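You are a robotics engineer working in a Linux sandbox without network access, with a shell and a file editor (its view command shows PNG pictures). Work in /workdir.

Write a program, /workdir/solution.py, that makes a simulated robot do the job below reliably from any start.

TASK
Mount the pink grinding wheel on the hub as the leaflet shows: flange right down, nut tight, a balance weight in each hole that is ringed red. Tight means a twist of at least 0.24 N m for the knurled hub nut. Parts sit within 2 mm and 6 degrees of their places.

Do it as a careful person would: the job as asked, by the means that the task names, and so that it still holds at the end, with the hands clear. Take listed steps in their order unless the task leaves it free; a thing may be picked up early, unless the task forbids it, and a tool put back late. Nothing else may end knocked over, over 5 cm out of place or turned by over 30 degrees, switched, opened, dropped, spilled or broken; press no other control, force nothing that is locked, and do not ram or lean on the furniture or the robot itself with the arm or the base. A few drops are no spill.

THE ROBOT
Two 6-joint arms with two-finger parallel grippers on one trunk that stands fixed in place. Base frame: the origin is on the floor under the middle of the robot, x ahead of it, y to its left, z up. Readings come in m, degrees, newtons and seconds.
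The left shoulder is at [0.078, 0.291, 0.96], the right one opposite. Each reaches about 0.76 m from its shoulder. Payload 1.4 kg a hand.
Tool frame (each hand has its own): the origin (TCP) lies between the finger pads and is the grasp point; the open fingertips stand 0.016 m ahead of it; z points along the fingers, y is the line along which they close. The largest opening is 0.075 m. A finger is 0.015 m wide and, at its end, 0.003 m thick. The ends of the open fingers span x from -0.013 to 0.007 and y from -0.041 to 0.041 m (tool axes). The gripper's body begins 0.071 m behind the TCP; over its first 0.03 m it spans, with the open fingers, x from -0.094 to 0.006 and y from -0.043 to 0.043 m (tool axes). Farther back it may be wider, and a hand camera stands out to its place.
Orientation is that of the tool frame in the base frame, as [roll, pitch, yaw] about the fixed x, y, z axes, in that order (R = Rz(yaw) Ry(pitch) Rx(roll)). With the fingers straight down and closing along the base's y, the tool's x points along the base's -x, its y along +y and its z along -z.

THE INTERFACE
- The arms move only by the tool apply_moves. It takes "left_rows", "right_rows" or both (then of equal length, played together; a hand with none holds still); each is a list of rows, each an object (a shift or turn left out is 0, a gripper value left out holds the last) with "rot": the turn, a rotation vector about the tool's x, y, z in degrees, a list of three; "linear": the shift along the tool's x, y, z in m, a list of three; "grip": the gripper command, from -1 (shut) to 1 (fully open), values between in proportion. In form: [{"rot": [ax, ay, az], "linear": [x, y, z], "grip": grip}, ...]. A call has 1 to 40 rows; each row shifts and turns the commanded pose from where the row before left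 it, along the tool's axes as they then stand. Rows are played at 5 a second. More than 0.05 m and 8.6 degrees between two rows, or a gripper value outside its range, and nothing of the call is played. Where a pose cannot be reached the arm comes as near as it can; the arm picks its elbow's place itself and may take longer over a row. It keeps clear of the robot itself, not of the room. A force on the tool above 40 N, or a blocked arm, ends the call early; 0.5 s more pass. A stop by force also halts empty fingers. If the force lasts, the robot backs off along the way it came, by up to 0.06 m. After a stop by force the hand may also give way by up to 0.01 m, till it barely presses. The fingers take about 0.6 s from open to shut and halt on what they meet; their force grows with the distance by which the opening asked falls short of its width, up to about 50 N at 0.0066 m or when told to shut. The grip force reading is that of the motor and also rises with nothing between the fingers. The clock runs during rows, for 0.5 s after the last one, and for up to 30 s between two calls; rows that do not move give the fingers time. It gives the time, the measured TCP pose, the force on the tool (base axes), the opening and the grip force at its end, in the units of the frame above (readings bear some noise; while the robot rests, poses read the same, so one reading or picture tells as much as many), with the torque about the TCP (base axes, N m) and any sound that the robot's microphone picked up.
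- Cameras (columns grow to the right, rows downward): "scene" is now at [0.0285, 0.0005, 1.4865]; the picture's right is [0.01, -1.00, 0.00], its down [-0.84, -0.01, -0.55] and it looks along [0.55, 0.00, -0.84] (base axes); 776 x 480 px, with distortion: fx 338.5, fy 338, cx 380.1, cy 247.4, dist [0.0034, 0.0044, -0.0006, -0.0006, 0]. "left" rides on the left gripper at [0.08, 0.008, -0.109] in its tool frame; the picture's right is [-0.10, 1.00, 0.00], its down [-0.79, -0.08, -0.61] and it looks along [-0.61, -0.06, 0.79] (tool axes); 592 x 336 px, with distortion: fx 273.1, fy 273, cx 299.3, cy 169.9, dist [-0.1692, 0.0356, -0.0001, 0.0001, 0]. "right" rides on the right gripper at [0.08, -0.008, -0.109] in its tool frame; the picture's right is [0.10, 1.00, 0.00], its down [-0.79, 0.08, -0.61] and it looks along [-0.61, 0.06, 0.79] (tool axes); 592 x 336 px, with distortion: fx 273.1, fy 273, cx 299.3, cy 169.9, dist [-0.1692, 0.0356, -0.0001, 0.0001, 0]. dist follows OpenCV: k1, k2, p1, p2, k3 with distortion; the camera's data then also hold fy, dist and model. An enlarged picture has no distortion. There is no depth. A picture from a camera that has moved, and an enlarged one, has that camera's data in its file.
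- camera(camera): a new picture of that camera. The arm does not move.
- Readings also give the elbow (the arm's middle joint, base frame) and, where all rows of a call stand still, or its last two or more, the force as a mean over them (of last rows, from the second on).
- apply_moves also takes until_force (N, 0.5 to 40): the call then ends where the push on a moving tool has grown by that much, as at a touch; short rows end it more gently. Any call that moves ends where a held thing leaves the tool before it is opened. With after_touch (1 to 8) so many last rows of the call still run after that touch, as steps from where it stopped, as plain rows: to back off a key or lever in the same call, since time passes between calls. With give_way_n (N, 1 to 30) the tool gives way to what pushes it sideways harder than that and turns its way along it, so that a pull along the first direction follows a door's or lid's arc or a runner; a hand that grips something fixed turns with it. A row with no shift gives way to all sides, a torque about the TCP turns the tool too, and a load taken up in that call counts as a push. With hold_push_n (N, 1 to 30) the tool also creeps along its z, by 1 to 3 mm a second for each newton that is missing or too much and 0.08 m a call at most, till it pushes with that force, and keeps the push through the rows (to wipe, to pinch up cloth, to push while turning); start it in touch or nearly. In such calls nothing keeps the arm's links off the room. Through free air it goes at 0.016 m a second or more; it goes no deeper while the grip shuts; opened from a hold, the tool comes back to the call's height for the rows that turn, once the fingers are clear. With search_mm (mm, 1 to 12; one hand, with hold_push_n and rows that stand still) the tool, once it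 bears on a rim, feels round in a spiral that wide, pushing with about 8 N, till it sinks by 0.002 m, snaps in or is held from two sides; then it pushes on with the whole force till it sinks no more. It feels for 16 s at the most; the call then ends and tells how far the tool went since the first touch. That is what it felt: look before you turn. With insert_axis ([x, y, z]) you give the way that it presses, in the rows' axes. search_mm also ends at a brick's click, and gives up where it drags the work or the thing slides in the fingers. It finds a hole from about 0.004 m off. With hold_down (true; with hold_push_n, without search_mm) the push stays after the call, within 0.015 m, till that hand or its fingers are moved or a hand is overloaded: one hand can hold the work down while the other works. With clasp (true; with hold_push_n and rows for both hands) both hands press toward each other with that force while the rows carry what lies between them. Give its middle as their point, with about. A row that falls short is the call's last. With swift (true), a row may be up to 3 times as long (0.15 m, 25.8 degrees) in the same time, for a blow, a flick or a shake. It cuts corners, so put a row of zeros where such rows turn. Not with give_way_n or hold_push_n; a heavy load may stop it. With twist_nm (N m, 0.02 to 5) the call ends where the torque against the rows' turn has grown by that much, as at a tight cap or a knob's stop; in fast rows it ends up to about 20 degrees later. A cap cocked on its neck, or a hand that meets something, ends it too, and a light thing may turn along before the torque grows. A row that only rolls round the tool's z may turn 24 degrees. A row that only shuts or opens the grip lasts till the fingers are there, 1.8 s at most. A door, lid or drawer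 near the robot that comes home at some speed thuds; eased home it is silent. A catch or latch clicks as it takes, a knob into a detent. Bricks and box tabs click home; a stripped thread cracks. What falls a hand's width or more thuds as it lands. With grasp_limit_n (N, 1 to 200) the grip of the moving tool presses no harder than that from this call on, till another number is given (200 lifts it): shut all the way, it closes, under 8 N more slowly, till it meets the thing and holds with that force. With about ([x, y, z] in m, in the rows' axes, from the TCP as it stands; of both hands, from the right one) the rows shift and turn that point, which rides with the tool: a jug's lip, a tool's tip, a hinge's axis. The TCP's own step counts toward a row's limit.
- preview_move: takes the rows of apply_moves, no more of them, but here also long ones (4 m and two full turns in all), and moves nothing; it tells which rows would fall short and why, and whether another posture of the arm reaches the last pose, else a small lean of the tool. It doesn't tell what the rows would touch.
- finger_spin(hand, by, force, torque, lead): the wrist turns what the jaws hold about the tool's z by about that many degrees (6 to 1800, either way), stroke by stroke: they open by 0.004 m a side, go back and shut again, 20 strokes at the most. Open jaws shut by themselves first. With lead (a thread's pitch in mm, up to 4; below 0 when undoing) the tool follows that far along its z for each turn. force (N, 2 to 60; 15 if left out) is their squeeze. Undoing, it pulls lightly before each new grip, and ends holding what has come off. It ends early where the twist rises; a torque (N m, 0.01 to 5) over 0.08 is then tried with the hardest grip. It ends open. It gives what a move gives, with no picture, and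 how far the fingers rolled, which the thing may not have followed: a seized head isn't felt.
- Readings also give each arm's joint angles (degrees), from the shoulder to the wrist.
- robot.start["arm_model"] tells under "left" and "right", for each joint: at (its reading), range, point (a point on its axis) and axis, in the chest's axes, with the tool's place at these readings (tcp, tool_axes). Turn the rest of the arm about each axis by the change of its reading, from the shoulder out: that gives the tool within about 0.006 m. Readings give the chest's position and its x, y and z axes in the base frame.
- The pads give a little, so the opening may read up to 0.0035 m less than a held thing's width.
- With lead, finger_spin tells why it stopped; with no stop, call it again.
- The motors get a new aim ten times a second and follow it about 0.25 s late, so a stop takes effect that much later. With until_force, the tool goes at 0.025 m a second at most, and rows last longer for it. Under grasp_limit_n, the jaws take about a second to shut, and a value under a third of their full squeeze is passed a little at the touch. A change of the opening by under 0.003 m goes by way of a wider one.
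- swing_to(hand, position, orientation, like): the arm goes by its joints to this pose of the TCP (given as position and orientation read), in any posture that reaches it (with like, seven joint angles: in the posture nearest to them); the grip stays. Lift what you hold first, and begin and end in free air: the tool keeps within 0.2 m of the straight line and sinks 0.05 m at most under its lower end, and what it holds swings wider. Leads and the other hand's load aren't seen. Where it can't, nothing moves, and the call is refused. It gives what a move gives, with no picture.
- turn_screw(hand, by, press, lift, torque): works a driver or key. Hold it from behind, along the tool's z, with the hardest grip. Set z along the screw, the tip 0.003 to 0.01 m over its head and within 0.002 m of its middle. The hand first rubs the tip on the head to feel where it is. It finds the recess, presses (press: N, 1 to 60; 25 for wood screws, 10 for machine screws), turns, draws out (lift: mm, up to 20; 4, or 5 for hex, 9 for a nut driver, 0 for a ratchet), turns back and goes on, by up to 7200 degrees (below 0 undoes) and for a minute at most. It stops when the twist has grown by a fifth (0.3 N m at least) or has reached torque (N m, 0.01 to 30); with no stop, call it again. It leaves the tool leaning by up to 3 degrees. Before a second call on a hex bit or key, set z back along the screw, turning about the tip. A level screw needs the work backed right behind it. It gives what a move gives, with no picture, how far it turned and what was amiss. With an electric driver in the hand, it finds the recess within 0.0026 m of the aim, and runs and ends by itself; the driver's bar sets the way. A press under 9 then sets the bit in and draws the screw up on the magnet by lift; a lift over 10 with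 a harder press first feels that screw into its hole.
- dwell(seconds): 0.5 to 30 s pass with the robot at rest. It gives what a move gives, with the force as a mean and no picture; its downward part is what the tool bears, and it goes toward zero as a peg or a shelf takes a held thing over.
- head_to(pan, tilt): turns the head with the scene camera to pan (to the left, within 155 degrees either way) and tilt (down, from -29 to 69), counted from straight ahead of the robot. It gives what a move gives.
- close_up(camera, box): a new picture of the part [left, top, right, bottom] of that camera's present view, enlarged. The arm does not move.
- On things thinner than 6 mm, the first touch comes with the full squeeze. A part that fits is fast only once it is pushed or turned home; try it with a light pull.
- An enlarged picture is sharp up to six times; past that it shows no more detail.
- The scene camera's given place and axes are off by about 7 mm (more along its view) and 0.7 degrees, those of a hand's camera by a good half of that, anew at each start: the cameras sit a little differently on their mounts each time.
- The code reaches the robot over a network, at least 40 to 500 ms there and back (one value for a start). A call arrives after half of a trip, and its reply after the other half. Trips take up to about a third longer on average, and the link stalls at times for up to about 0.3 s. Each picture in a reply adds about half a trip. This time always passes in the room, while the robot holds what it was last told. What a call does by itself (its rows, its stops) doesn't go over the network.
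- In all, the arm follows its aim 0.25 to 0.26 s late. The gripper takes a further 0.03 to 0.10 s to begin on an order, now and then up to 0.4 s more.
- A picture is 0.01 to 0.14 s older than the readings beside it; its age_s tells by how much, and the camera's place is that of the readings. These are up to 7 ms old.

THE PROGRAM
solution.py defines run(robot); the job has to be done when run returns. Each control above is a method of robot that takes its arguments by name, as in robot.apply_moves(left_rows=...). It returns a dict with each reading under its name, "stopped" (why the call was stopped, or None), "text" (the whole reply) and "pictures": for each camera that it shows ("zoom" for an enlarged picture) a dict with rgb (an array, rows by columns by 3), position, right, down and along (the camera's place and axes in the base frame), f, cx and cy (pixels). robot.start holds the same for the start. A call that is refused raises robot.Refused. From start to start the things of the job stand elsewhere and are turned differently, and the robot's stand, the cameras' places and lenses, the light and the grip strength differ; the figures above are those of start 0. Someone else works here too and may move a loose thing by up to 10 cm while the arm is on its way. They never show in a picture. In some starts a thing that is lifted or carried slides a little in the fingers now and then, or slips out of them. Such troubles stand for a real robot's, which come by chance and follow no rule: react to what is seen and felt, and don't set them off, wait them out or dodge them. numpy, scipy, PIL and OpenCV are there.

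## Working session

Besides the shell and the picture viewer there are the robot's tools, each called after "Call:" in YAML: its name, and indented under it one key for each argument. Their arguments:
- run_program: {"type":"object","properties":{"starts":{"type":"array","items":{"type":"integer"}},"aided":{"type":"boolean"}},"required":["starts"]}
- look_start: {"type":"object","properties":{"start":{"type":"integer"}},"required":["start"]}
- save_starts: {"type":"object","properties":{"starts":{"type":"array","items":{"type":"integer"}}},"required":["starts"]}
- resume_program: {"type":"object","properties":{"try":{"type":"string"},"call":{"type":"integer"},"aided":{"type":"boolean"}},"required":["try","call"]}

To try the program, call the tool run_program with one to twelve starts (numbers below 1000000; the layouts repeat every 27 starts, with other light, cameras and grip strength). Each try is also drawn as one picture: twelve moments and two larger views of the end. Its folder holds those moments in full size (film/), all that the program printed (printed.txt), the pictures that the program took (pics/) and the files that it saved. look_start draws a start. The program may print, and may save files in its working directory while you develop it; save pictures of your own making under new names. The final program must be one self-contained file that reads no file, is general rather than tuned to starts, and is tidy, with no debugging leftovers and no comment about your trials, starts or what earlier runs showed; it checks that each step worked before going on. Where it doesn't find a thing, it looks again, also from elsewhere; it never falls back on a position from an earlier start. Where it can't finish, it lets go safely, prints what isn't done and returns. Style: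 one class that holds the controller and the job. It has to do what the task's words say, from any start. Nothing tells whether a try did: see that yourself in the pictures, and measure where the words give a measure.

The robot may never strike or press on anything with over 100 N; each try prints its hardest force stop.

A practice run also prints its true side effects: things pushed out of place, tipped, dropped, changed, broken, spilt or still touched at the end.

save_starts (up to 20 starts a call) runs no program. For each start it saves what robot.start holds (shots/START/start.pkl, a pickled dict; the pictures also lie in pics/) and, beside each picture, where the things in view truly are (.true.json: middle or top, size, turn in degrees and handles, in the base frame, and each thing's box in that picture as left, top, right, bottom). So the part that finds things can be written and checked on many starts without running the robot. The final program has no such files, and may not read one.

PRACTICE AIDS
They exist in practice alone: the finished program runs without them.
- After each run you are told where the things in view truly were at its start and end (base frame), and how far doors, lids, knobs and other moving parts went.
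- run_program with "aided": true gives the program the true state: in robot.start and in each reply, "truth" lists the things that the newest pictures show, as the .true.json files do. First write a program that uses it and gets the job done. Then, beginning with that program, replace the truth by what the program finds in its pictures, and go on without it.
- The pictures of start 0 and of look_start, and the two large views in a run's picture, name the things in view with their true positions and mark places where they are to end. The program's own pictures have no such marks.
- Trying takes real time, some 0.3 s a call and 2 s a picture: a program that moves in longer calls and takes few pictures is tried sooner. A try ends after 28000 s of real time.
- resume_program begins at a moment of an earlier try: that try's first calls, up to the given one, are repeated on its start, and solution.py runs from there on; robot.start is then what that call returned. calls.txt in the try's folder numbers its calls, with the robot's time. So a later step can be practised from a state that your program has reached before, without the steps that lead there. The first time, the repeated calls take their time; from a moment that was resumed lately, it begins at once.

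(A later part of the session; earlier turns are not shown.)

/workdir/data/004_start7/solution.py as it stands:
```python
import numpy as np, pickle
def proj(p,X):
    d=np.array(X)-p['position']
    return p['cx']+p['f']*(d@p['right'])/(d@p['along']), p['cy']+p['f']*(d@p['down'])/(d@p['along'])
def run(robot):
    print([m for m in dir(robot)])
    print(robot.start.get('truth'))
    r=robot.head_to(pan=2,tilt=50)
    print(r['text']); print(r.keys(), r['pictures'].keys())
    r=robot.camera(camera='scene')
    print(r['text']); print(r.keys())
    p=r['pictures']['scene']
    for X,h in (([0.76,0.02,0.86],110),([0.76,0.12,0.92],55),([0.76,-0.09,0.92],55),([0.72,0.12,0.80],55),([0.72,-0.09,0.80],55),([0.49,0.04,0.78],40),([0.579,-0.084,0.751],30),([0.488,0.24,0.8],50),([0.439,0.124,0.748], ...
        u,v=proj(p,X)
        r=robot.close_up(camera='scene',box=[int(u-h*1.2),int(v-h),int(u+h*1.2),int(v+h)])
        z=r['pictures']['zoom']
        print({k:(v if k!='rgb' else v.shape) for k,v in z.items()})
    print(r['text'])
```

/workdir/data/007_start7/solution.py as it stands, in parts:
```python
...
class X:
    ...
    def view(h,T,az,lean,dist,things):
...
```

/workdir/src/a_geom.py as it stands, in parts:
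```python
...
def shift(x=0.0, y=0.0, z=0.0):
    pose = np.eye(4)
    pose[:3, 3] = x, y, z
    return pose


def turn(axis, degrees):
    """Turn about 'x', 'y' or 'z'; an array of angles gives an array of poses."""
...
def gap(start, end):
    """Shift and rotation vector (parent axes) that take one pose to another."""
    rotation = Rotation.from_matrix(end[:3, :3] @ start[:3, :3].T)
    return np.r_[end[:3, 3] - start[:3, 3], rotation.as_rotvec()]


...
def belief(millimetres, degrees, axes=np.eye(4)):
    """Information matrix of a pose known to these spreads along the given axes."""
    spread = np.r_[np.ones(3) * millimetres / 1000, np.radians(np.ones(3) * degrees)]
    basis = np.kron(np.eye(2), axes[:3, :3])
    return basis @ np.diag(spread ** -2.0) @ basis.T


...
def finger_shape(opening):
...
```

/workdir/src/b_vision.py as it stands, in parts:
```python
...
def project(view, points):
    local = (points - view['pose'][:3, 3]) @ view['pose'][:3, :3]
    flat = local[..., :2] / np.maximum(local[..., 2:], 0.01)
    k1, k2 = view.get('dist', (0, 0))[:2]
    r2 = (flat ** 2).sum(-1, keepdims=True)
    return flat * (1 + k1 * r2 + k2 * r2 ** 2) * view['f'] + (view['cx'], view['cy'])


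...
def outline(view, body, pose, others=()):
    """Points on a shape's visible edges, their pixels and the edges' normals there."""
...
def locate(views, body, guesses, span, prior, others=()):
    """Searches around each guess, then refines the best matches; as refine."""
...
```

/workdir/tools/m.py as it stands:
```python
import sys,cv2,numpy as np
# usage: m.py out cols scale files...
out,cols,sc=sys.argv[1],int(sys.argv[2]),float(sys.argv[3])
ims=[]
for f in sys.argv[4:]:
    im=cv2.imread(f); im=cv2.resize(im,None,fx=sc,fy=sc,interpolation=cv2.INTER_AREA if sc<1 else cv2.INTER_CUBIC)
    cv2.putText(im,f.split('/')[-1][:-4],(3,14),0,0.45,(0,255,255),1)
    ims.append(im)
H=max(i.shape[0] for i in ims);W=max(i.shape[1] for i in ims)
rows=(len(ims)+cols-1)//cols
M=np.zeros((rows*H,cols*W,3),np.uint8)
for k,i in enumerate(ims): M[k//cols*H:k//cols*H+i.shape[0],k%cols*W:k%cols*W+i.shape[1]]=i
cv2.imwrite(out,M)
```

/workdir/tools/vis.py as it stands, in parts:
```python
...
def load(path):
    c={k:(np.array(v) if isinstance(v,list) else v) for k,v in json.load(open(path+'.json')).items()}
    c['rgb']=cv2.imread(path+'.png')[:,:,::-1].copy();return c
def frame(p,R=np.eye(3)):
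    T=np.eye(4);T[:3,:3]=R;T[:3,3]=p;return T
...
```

View /tmp/a.png

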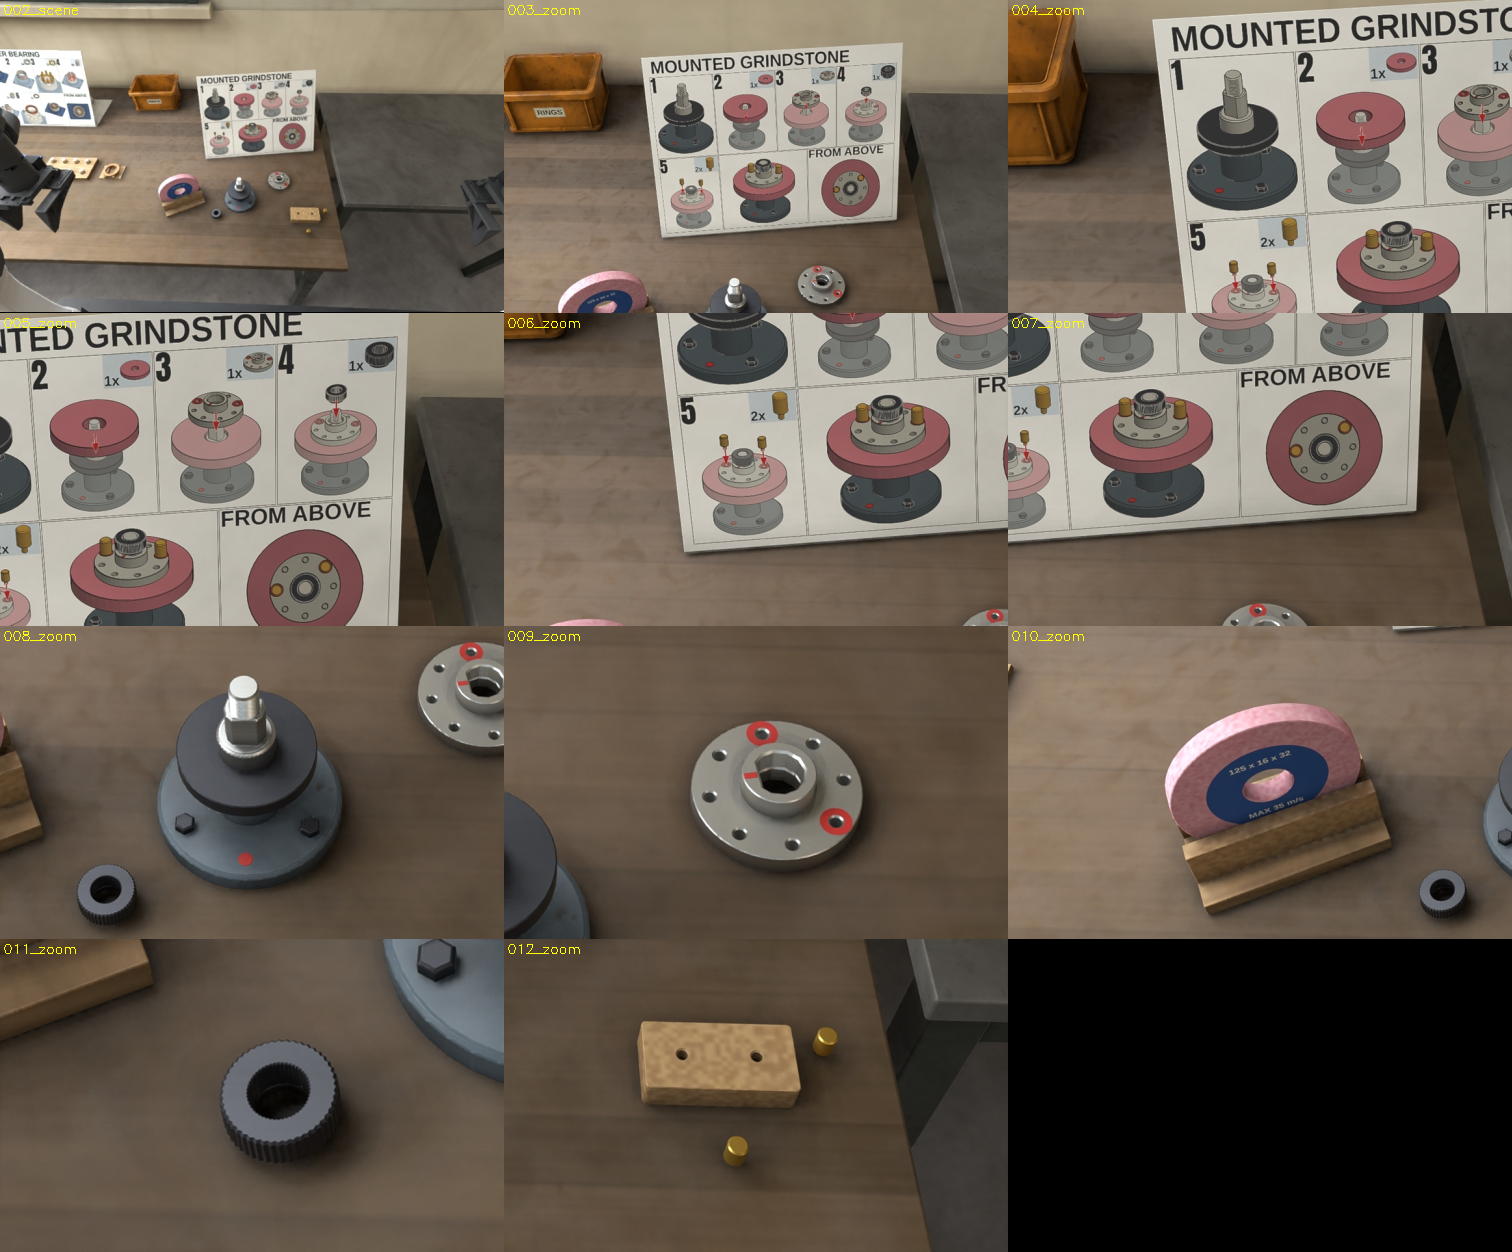

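View /tmp/b.png

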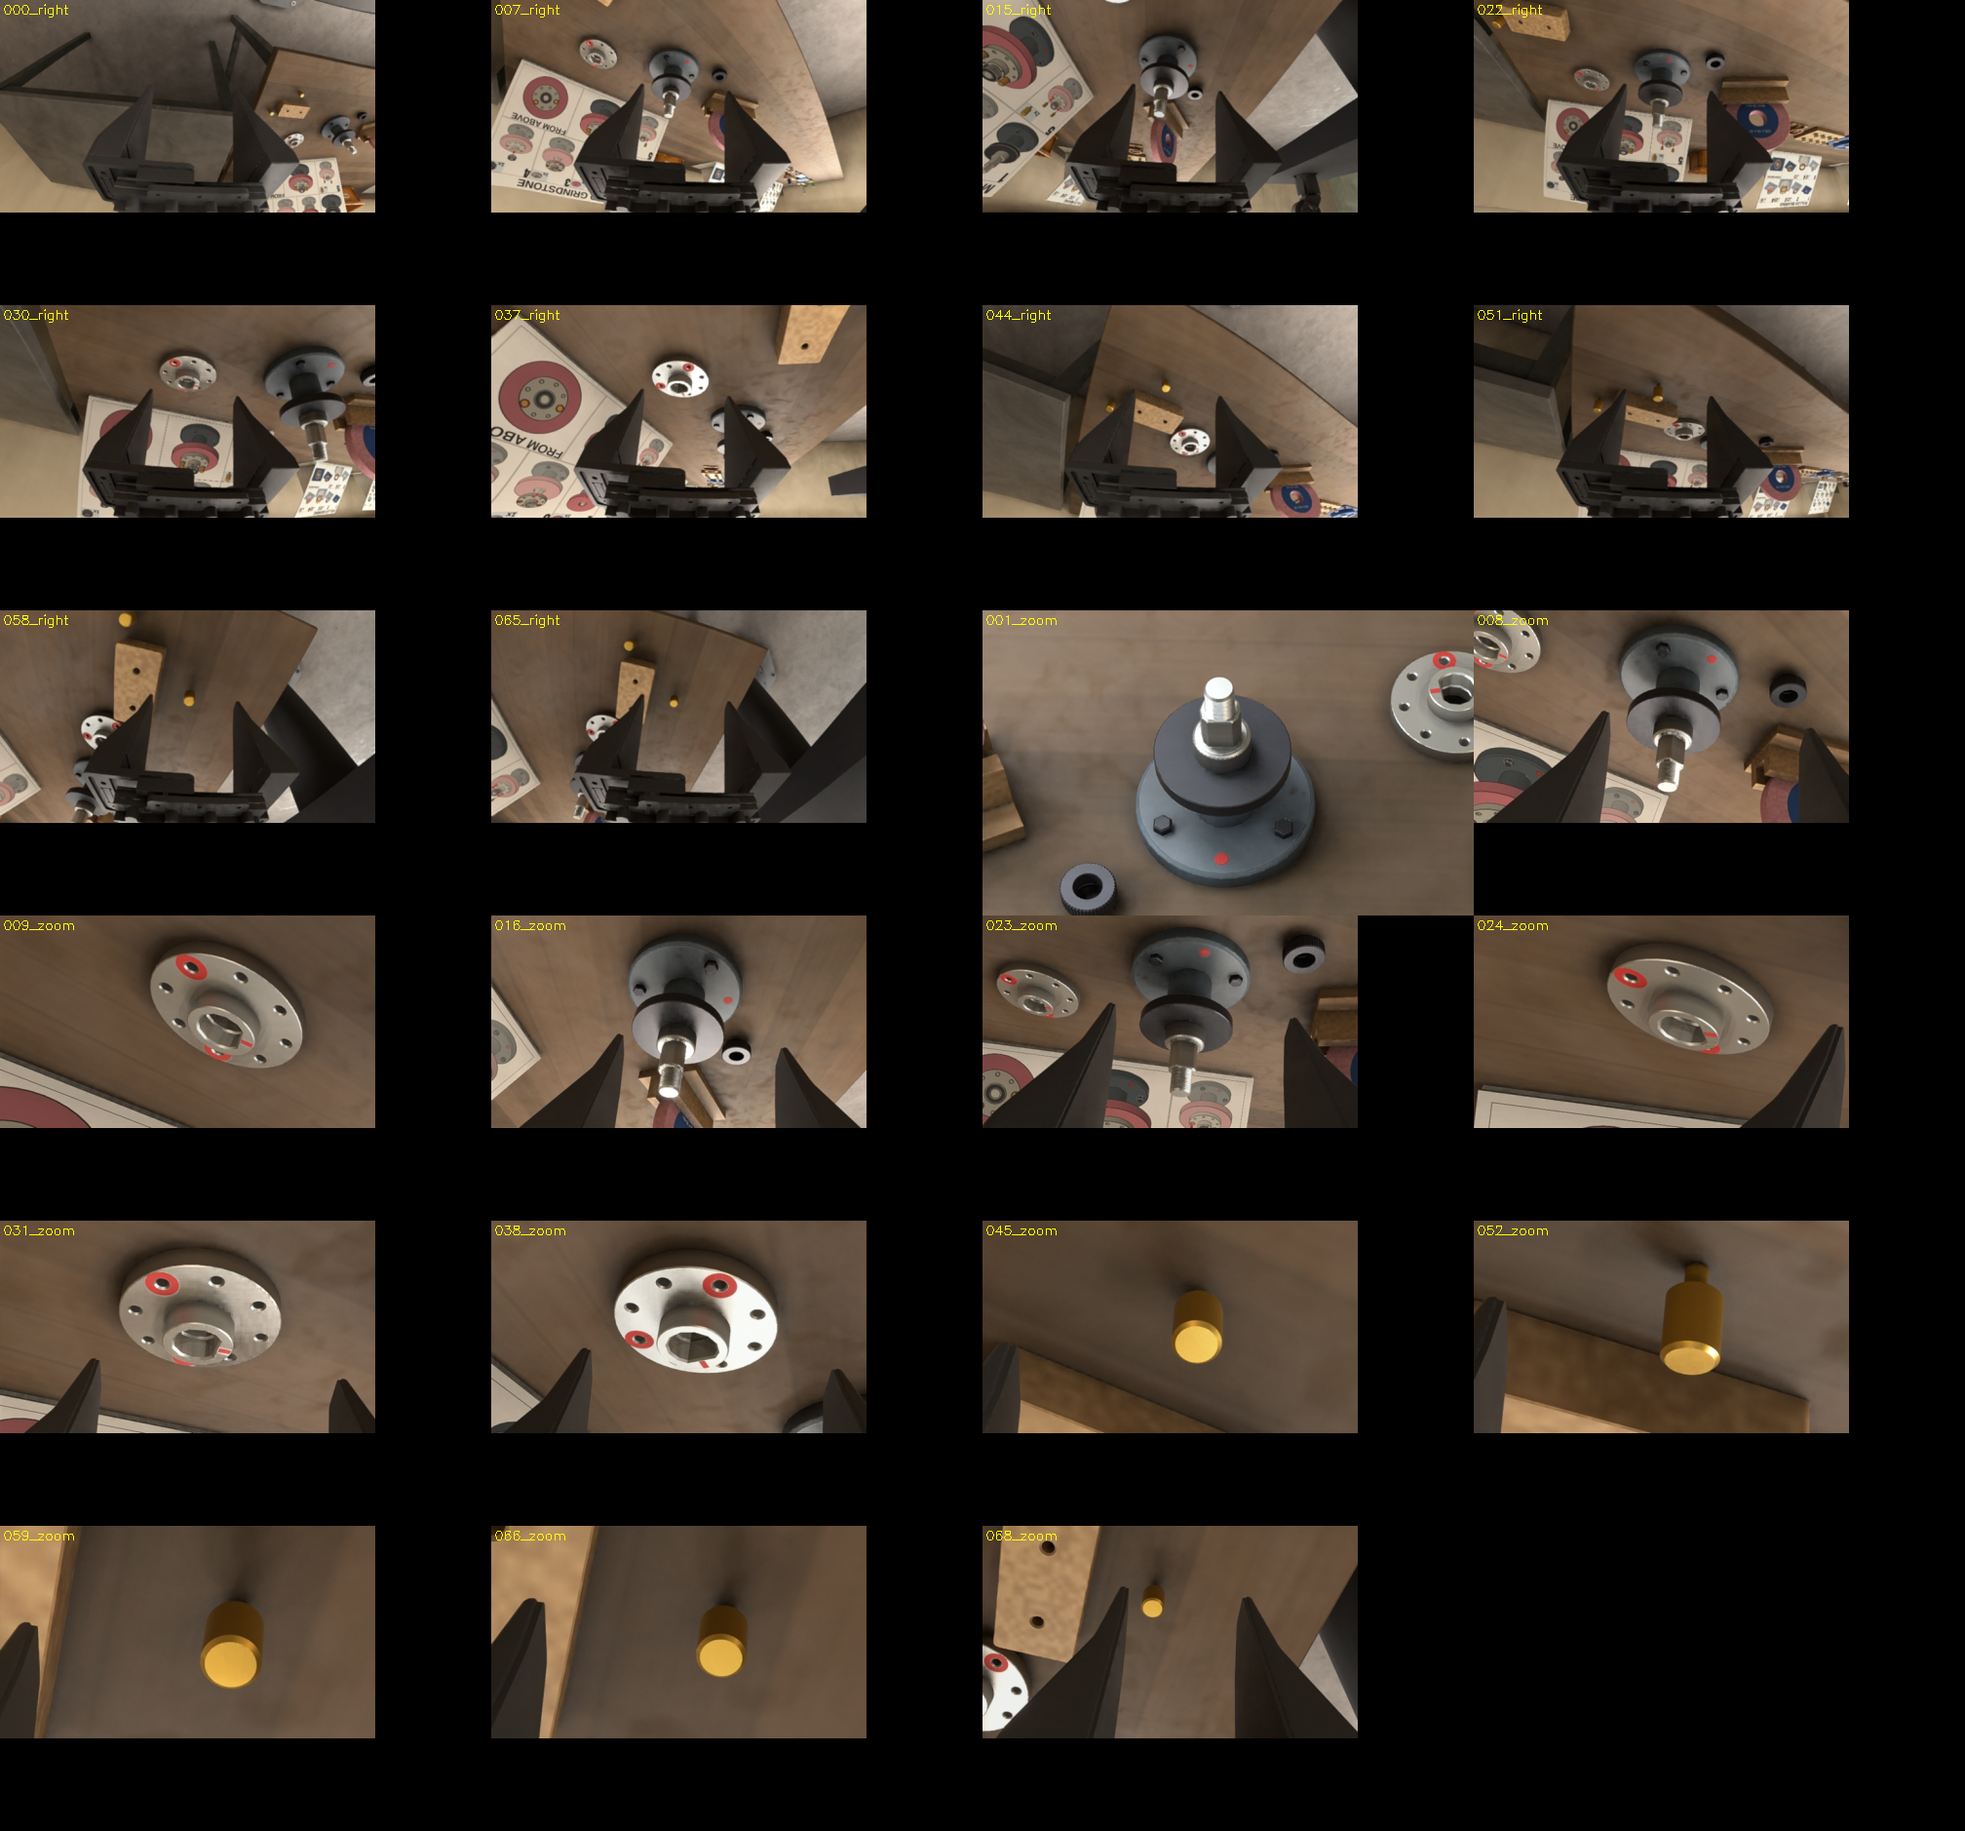

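```bash
cd /workdir; cat > src/c_arm.py <<'EOF'

# ---------------------------------------------------------------- arm geometry
# Joints, in degrees: swing, shoulder, elbow, wrist pitch, wrist yaw, roll.

LOWEST = np.array([-140, -88, 22, -88, -88, -118])
HIGHEST = np.array([140, 118, 175, 88, 88, 118])
SHOULDER, UPPER_ARM, FOREARM, CRANK, WRIST = 0.02, 0.264, 0.245, 0.06, 0.074
HAND = shift(0.044, 0, 0.1663)


def forward(arm, joints):
    swing, shoulder, elbow, pitch, yaw, roll = np.moveaxis(joints, -1, 0)
    return (shift(*arm.base) @ turn('z', swing) @ shift(SHOULDER) @ turn('y', shoulder)
            @ shift(z=UPPER_ARM) @ turn('y', elbow) @ shift(-CRANK, 0, FOREARM)
            @ turn('y', pitch) @ shift(z=WRIST) @ turn('x', yaw) @ turn('z', roll) @ HAND)


def inverse(arm, pose):
    """Joint angles for tool poses; not a number where a pose is too far away."""
    x, y, z = np.moveaxis((pose @ inv(HAND))[..., :3, 3] - arm.base, -1, 0)
    swing = np.arctan2(y, x)
    local = turn('z', -np.degrees(swing)) @ pose
    pitch = (np.arctan2(local[..., 0, 2], local[..., 2, 2]) + 0.5) % (2 * np.pi) - 0.5
    out, up = np.hypot(x, y) - SHOULDER - WRIST * np.sin(pitch), z - WRIST * np.cos(pitch)
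    link = np.hypot(FOREARM, CRANK)
    with np.errstate(invalid='ignore'):
        bend = np.arccos((out ** 2 + up ** 2 - UPPER_ARM ** 2 - link ** 2) / (2 * UPPER_ARM * link))
    shoulder = np.arctan2(out, up) - np.arctan2(np.sin(bend), UPPER_ARM / link + np.cos(bend))
    elbow = bend + np.arctan2(CRANK, FOREARM)
    return np.degrees(np.stack([swing, shoulder, elbow, pitch - shoulder - elbow,
                                -np.arcsin(np.clip(local[..., 1, 2], -1, 1)),
                                np.arctan2(local[..., 1, 0], local[..., 1, 1])], -1))


def margin(joints):
    """Degrees to the nearest joint limit."""
    return np.nan_to_num(np.minimum(joints - LOWEST, HIGHEST - joints).min(-1), nan=-90)

EOF
cat > /tmp/e.py <<'EOF'
from types import SimpleNamespace
import pickle
np.set_printoptions(precision=2,suppress=True,linewidth=170)
LAG=np.array([.5,1.3,1.,.85,1.1,.85])
class M:
    def __init__(s,robot):
        s.robot=robot;s.state=robot.start;s.arms=[]
        for h in('left','right'):
            pts=np.array(robot.start['arm_model'][h]['point'])+robot.start['chest position']
            a=SimpleNamespace(name=h,base=np.r_[pts[0,:2],pts[1,2]]);a.command=s.joints(a);s.arms.append(a)
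    def reading(s,a):
        T=shift(*s.state[a.name+'_position']);T[:3,:3]=Rotation.from_euler('xyz',s.state[a.name+'_orientation'],True).as_matrix();return T
    def joints(s,a): return inverse(a,s.reading(a))
    def drive(s,a,q,step=4,**k):
        n=int(np.ceil(np.linalg.norm(q-a.command)/step))+1
        P=forward(a,np.linspace(a.command,q,n+1));rows=[]
        for A,B in zip(P,P[1:]):
            d=gap(np.eye(4),inv(A)@B);rows.append(dict(linear=list(d[:3]),rot=list(np.degrees(d[3:]))))
        a.command=q
        for i in range(0,n,40): s.state=s.robot.apply_moves(**{a.name+'_rows':rows[i:i+40]},**k)
    def sym(s,a,tag):
        c=a.command.copy();o=[]
        for d in(5,-5,0):
            s.drive(a,c+d);o.append(a.command-s.joints(a))
        print(tag,a.name,'bias',(o[1]+o[2])/2,'lag',(o[2]-o[1])/2,file=F)
F=None
def run(robot):
    global F
    F=open('log.txt','w')
    m=M(robot);out={}
    for a in m.arms:
        print(a.base,a.command,file=F)
        m.drive(a,a.command-[0,8,0,0,0,0])
        m.drive(a,np.array([np.sign(a.base[1])*50,-5,85,80,0,0.]))
        print(m.state[a.name+'_position'],m.state['stopped'],file=F)
        m.sym(a,'park')
    m.state=robot.head_to(pan=4,tilt=57)
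    sc=robot.camera(camera='scene')['pictures']['scene'];out['scene']=sc
    v=dict(sc);v['pose']=np.eye(4);v['pose'][:3]=np.c_[sc['right'],sc['down'],sc['along'],sc['position']]
    px=project(v,np.array([[x,y,.74] for x in(.22,.78) for y in(-.38,.46)]))
    box=[int(t) for t in np.r_[px.min(0),px.max(0)]]
    out['over']=robot.close_up(camera='scene',box=box)['pictures']['zoom']
    for a in m.arms:
        for g in(1,0,-.7):
            m.state=robot.apply_moves(**{a.name+'_rows':[dict(grip=g),{},{}]})
            out[a.name,g]=(robot.close_up(camera=a.name,box=[170,115,430,262])['pictures']['zoom'],m.reading(a),m.state[a.name+'_grip_width'])
    a=m.arms[1]
    q=a.command+[10,5,5,-5,5,5];T=forward(a,q)
    m.state=robot.swing_to(hand='right',position=list(T[:3,3]),orientation=list(Rotation.from_matrix(T[:3,:3]).as_euler('xyz',True)))
    print(m.state['text'],q-m.joints(a),file=F)
    a.command=q;m.sym(a,'after swing')
    pickle.dump(out,open('out.pkl','wb'));F.close()
EOF
cat src/a_geom.py src/b_vision.py src/c_arm.py /tmp/e.py > solution.py
```

```text
(no output)
```

Call:
run_program:
  starts: [0]
  aided: true

```text
start 0: the program ran to its end; ended at 39 s after 29 calls; force stops 0; side effects: none; picture: runs/010_start0/film.png
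truly, at the start (base frame, m): pink grinding wheel middle [0.454, 0.209, 0.814], turned -65.0 degrees; wheel flange middle [0.591, -0.06, 0.751], turned 71.0 degrees; balance weight middle [0.373, -0.084, 0.751], turned -16.0 degrees; balance weight middle [0.503, -0.178, 0.751], turned -109.0 degrees; knurled hub nut middle [0.41, 0.051, 0.748], turned -154.0 degrees; small beech block middle [0.442, -0.16, 0.751], turned -90.0 degrees; wheel cradle middle [0.454, 0.209, 0.762], turned -65.0 degrees
truly, at the end (base frame, m): pink grinding wheel middle [0.454, 0.209, 0.814], turned -65.0 degrees; wheel flange middle [0.591, -0.06, 0.751], turned 71.0 degrees; balance weight middle [0.373, -0.084, 0.751], turned -16.0 degrees; balance weight middle [0.503, -0.178, 0.751], turned -109.0 degrees; knurled hub nut middle [0.41, 0.051, 0.748], turned -154.0 degrees
```

```bash
cd /workdir; cat runs/010_start0/log.txt; ls runs/010_start0/pics; python3 tools/m.py /tmp/a.png 3 0.85 runs/010_start0/pics/*_zoom.png; cat runs/010_start0/pics/01*_zoom.json | head -c 1500
```

```text
[0.06 0.3  0.96] [-27.43   9.61  86.11  83.29   1.3  -26.64]
[0.2309, 0.4997, 1.0722] None
park left bias [-0.   -0.1  -0.25  0.16 -0.17 -0.04] lag [0.29 0.89 0.91 1.67 1.32 0.86]
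[ 0.06 -0.3   0.96] [28.01 10.6  85.14 83.63 -0.58 27.11]
[0.2322, -0.5047, 1.0831] None
park right bias [-0.08 -0.08 -0.31  0.11 -0.02 -0.04] lag [0.75 0.82 1.17 1.47 1.46 1.3 ]
t: 33.4
left_position: [0.2351, 0.5106, 1.0887]
left_orientation: [179.5, 22.2, -129.5]
left_wrist_force: [0.7, -1.1, -0.7]
left_moment: [0.09, 0.02, 0.12]
left_grip_width: 0.011
left_grasp_force: 0.1
left_joint angles: [-49.9, -5.6, 0.0, 84.7, 78.6, 90.8, 0.6]
left_elbow: [0.0571, 0.2953, 1.2205]
right_position: [0.2691, -0.4862, 1.0459]
right_orientation: [-177.7, 14.9, 136.0]
right_wrist_force: [-0.5, -1.0, 2.6]
right_moment: [0.16, 0.03, 0.12]
right_grip_width: 0.0111
right_grasp_force: 0.0
right_joint angles: [-40.3, -0.4, 0.0, 89.1, 76.6, 93.2, 3.6]
right_elbow: [0.0728, -0.3137, 1.2235]
chest position: [-0.0, -0.0001, 0.9598]
chest axes: [[1.0, 0.0, 0.0], [0.0, 1.0, 0.0], [0.0, 0.0, 1.0]]
head pan, tilt: [4.0, 56.9] [ 0.3   0.5   0.8  -1.58  1.75  1.42]
after swing right bias [ 0.21  0.11 -0.45  0.03  0.08  0.11] lag [0.39 0.93 1.12 1.46 1.16 1.08]
000_left.json
000_left.png
000_right.json
000_right.png
000_scene.json
000_scene.png
016_scene.json
016_scene.png
017_zoom.json
017_zoom.png
019_zoom.json
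019_zoom.png
021_zoom.json
021_zoom.png
023_zoom.json
023_zoom.png
026_zoom.json
026_zoom.png
028_zoom.json
028_zoom.png
030_zoom.json
030_zoom.png
{"position": [0.0283, 0.0052, 1.4865], "right": [0.0693, -0.9976, 0.0], "down": [-0.8357, -0.0581, -0.5461], "along": [0.5448, 0.0379, -0.8377], "f": 678.1, "cx": 399.6, "cy": 193.0, "age_s": 0.023}{"position": [0.1558, 0.4249, 1.1615], "right": [-0.7145, 0.698, 0.0473], "down": [0.3739, 0.3238, 0.8691], "along": [0.5913, 0.6386, -0.4924], "f": 584.6, "cx": 294.1, "cy": 123.9, "age_s": 0.024}
```

View /tmp/a.png

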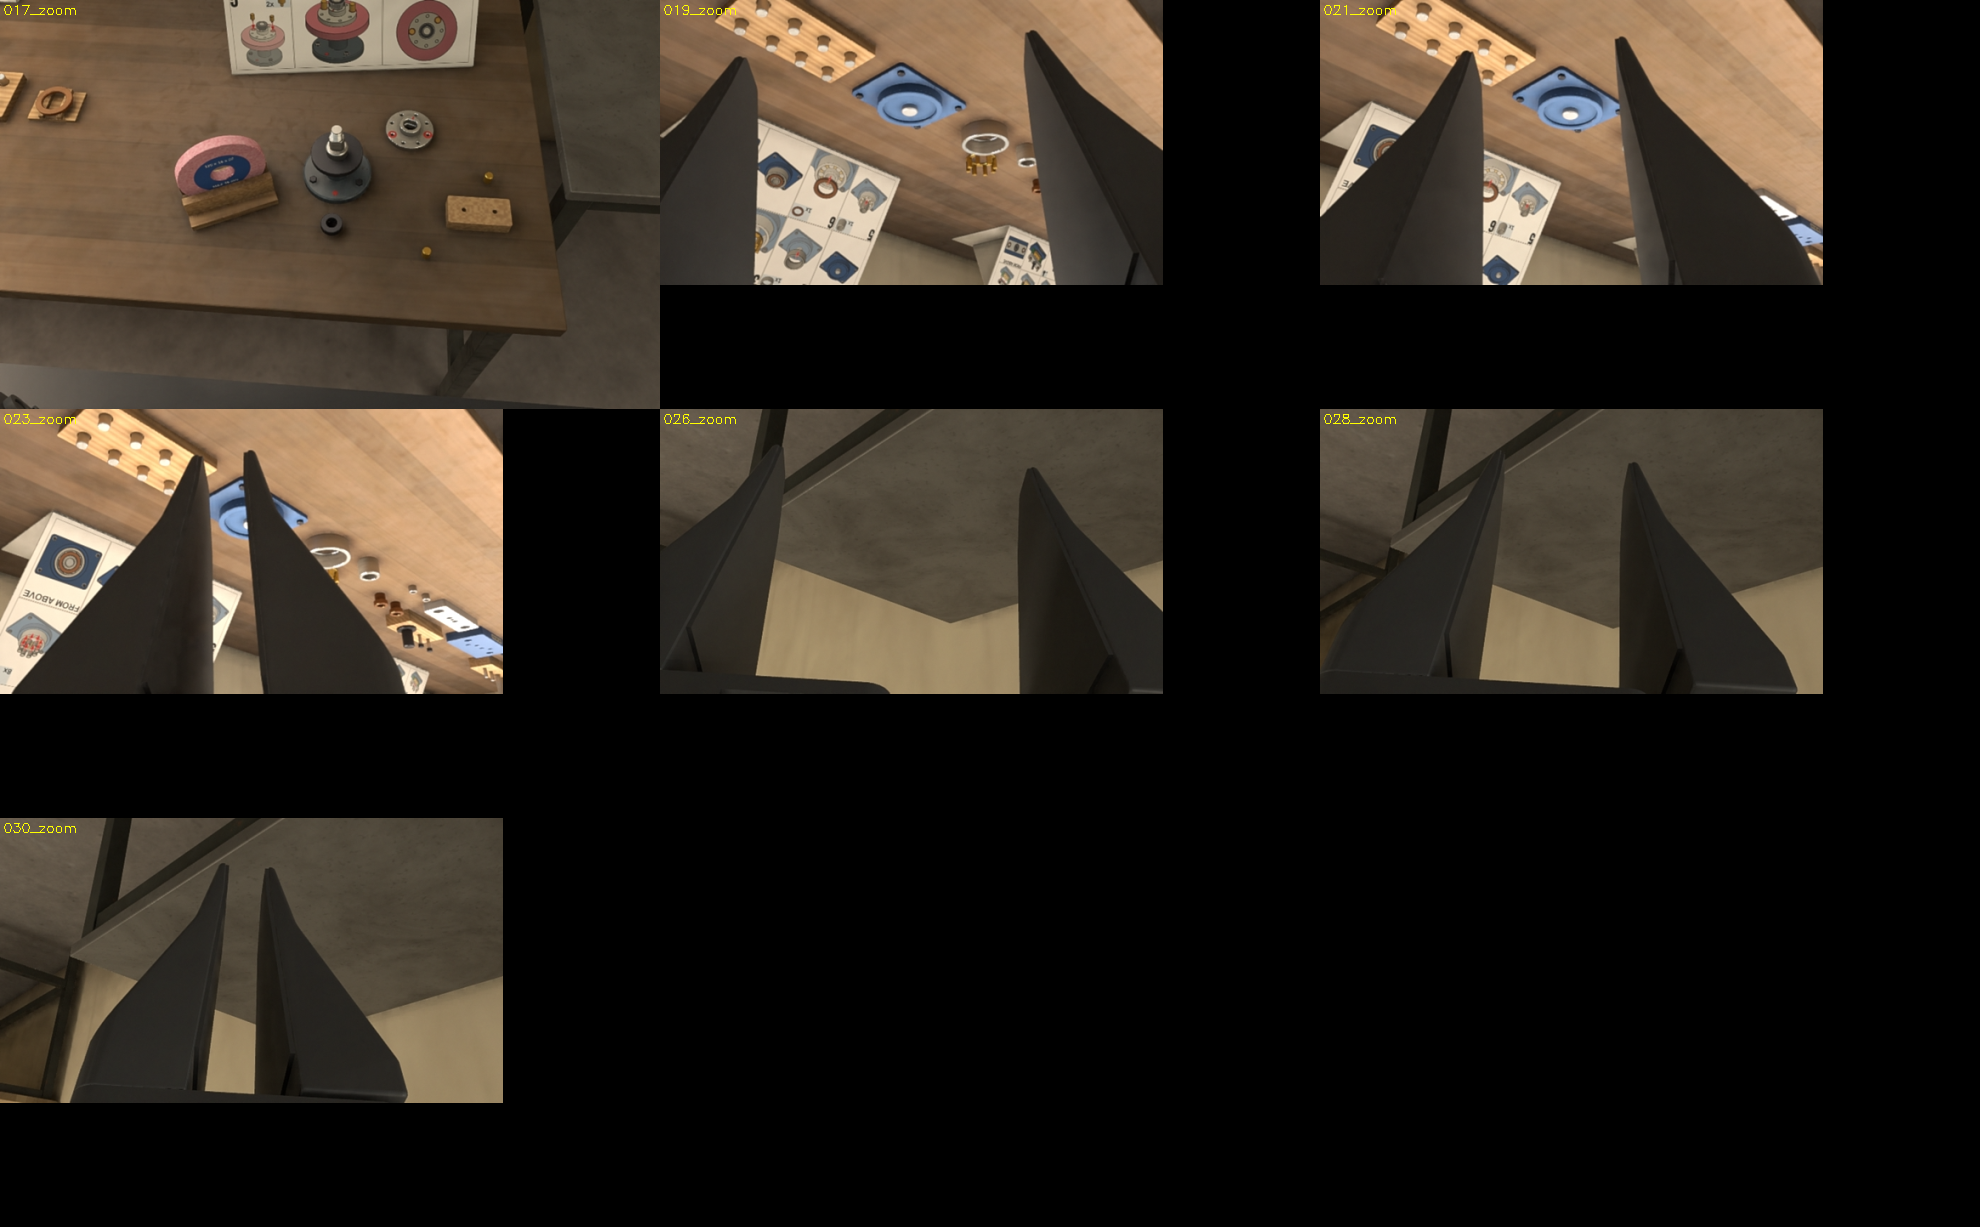

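```bash
cd /workdir; cat > tools/lib.py <<'EOF'
import glob,pickle,sys
exec(''.join(open(f).read() for f in sorted(glob.glob('/workdir/src/*.py'))))
np.set_printoptions(precision=2,suppress=True,linewidth=170)
def mkview(p,frame=np.eye(4)):
    v=dict(p);T=np.eye(4);T[:3]=np.c_[p['right'],p['down'],p['along'],p['position']];v['pose']=frame@T;return v
def overlay(view,items,sc=2):
    im=cv2.resize(view['rgb'][...,::-1],None,fx=sc,fy=sc,interpolation=cv2.INTER_CUBIC)
    for body,pose,others,col in items:
        for u,v in outline(view,body,pose,others)[1]:
            if abs(u)<1e4 and abs(v)<1e4: cv2.circle(im,(int((u+.5)*sc),int((v+.5)*sc)),1,col,-1)
    return im
EOF
cat > /tmp/t.py <<'EOF'
exec(open('/workdir/tools/lib.py').read())
o=pickle.load(open('runs/010_start0/out.pkl','rb'))
for extra in(0,.002,.003,.004,.005):
  for h in('left','right'):
    print(extra,h,end=' ')
    for g in(1,0,-.7):
        p,T,w=o[h,g];v=mkview(p,inv(T))
        P,q,I=locate([v],finger_shape(w+extra),[np.eye(4)],.02,belief(8,.4))
        print(P[:3,3]*1000,round(q,2),end=' | ')
    print()
EOF
python3 /tmp/t.py
```

```text
0 left [ 10.02  -5.49 -13.86] 0.67 | [ 10.06  -5.71 -13.95] 0.69 | [  9.79  -5.81 -13.75] 0.63 | 
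0 right [-3.45 -1.27  4.84] 0.75 | [-3.26 -1.39  4.22] 0.59 | [-3.12 -1.32  4.24] 0.58 | 
0.002 left [  8.13  -5.79 -10.51] 0.67 | [ 6.53 -6.45 -7.54] 0.68 | [-0.25 -7.51  2.22] 0.63 | 
0.002 right [-5.62 -1.16  8.64] 0.75 | [-7.43 -0.89 11.13] 0.59 | [-7.41 -0.96  8.53] 0.54 | 
0.003 left [ 7.2  -6.01 -8.85] 0.68 | [ 4.84 -6.78 -4.67] 0.67 | [-6.09 -8.47 12.4 ] 0.57 | 
0.003 right [-6.75 -1.06 10.54] 0.75 | [-9.97 -0.89 15.15] 0.54 | [-10.82  -0.67  13.37] 0.56 | 
0.004 left [ 6.31 -6.24 -7.17] 0.67 | [ 2.94 -7.03 -1.68] 0.58 | [-10.13  -9.19  17.93] 0.5 | 
0.004 right [-7.89 -0.96 12.45] 0.71 | [-12.19  -0.78  18.69] 0.55 | [-14.17  -0.37  18.03] 0.52 | 
0.005 left [ 5.4  -6.39 -5.42] 0.65 | [ 1.29 -7.3   0.94] 0.56 | [ -9.91 -10.5   15.68] 0.46 | 
0.005 right [-9.06 -0.85 14.33] 0.67 | [-14.29  -0.65  22.04] 0.56 | [-16.45  -0.19  20.43] 0.52 | 
```

```bash
cd /workdir
python3 - <<'EOF'
s=open('/tmp/e.py').read()
s=s[:s.index('F=None')]+'''
def mk(sc):
    v=dict(sc);v['pose']=np.eye(4);v['pose'][:3]=np.c_[sc['right'],sc['down'],sc['along'],sc['position']];return v
def run(robot):
    m=M(robot);out={}
    for a in m.arms:
        m.drive(a,a.command-[0,8,0,0,0,0],step=5)
        if a.name=='left':
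            m.drive(a,np.array([0,0,110,80,0,0.]),step=5)
            for g in(1,-.4):
                m.state=robot.apply_moves(**{a.name+'_rows':[dict(grip=g),{}]})
                out[a.name,g]=(robot.close_up(camera=a.name,box=[170,115,430,262])['pictures']['zoom'],m.reading(a),m.state[a.name+'_grip_width'])
        m.drive(a,np.array([np.sign(a.base[1])*50,-5,85,80,0,0.]),step=5)
    m.state=robot.head_to(pan=4,tilt=57)
    r=robot.camera(camera='scene');sc=r['pictures']['scene'];out['scene']=sc;out['truth']=r['truth']
    v=mk(sc)
    px=project(v,np.array([[x,y,.74] for x in(.22,.78) for y in(-.38,.46)]))
    box=[int(t) for t in np.r_[px.min(0),px.max(0)]]
    out['over']=robot.close_up(camera='scene',box=box)['pictures']['zoom']
    th=r['truth']['things'] if isinstance(r['truth'],dict) else r['truth']
    out['zooms']=[]
    for t in th:
        c=np.array(t['centre'])
        if t['name']=='small beech block': c=c+[.058,.21,.03]
        elif t['name'] not in('pink grinding wheel','wheel flange','balance weight','knurled hub nut'): continue
        u,w=project(v,c)
        out['zooms'].append((t,robot.close_up(camera='scene',box=[int(u-65),int(w-40),int(u+65),int(w+40)])['pictures']['zoom']))
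    pickle.dump(out,open('out.pkl','wb'))
'''
open('/tmp/e.py','w').write(s)
EOF
cat src/a_geom.py src/b_vision.py src/c_arm.py /tmp/e.py > solution.py
```

```text
(no output)
```

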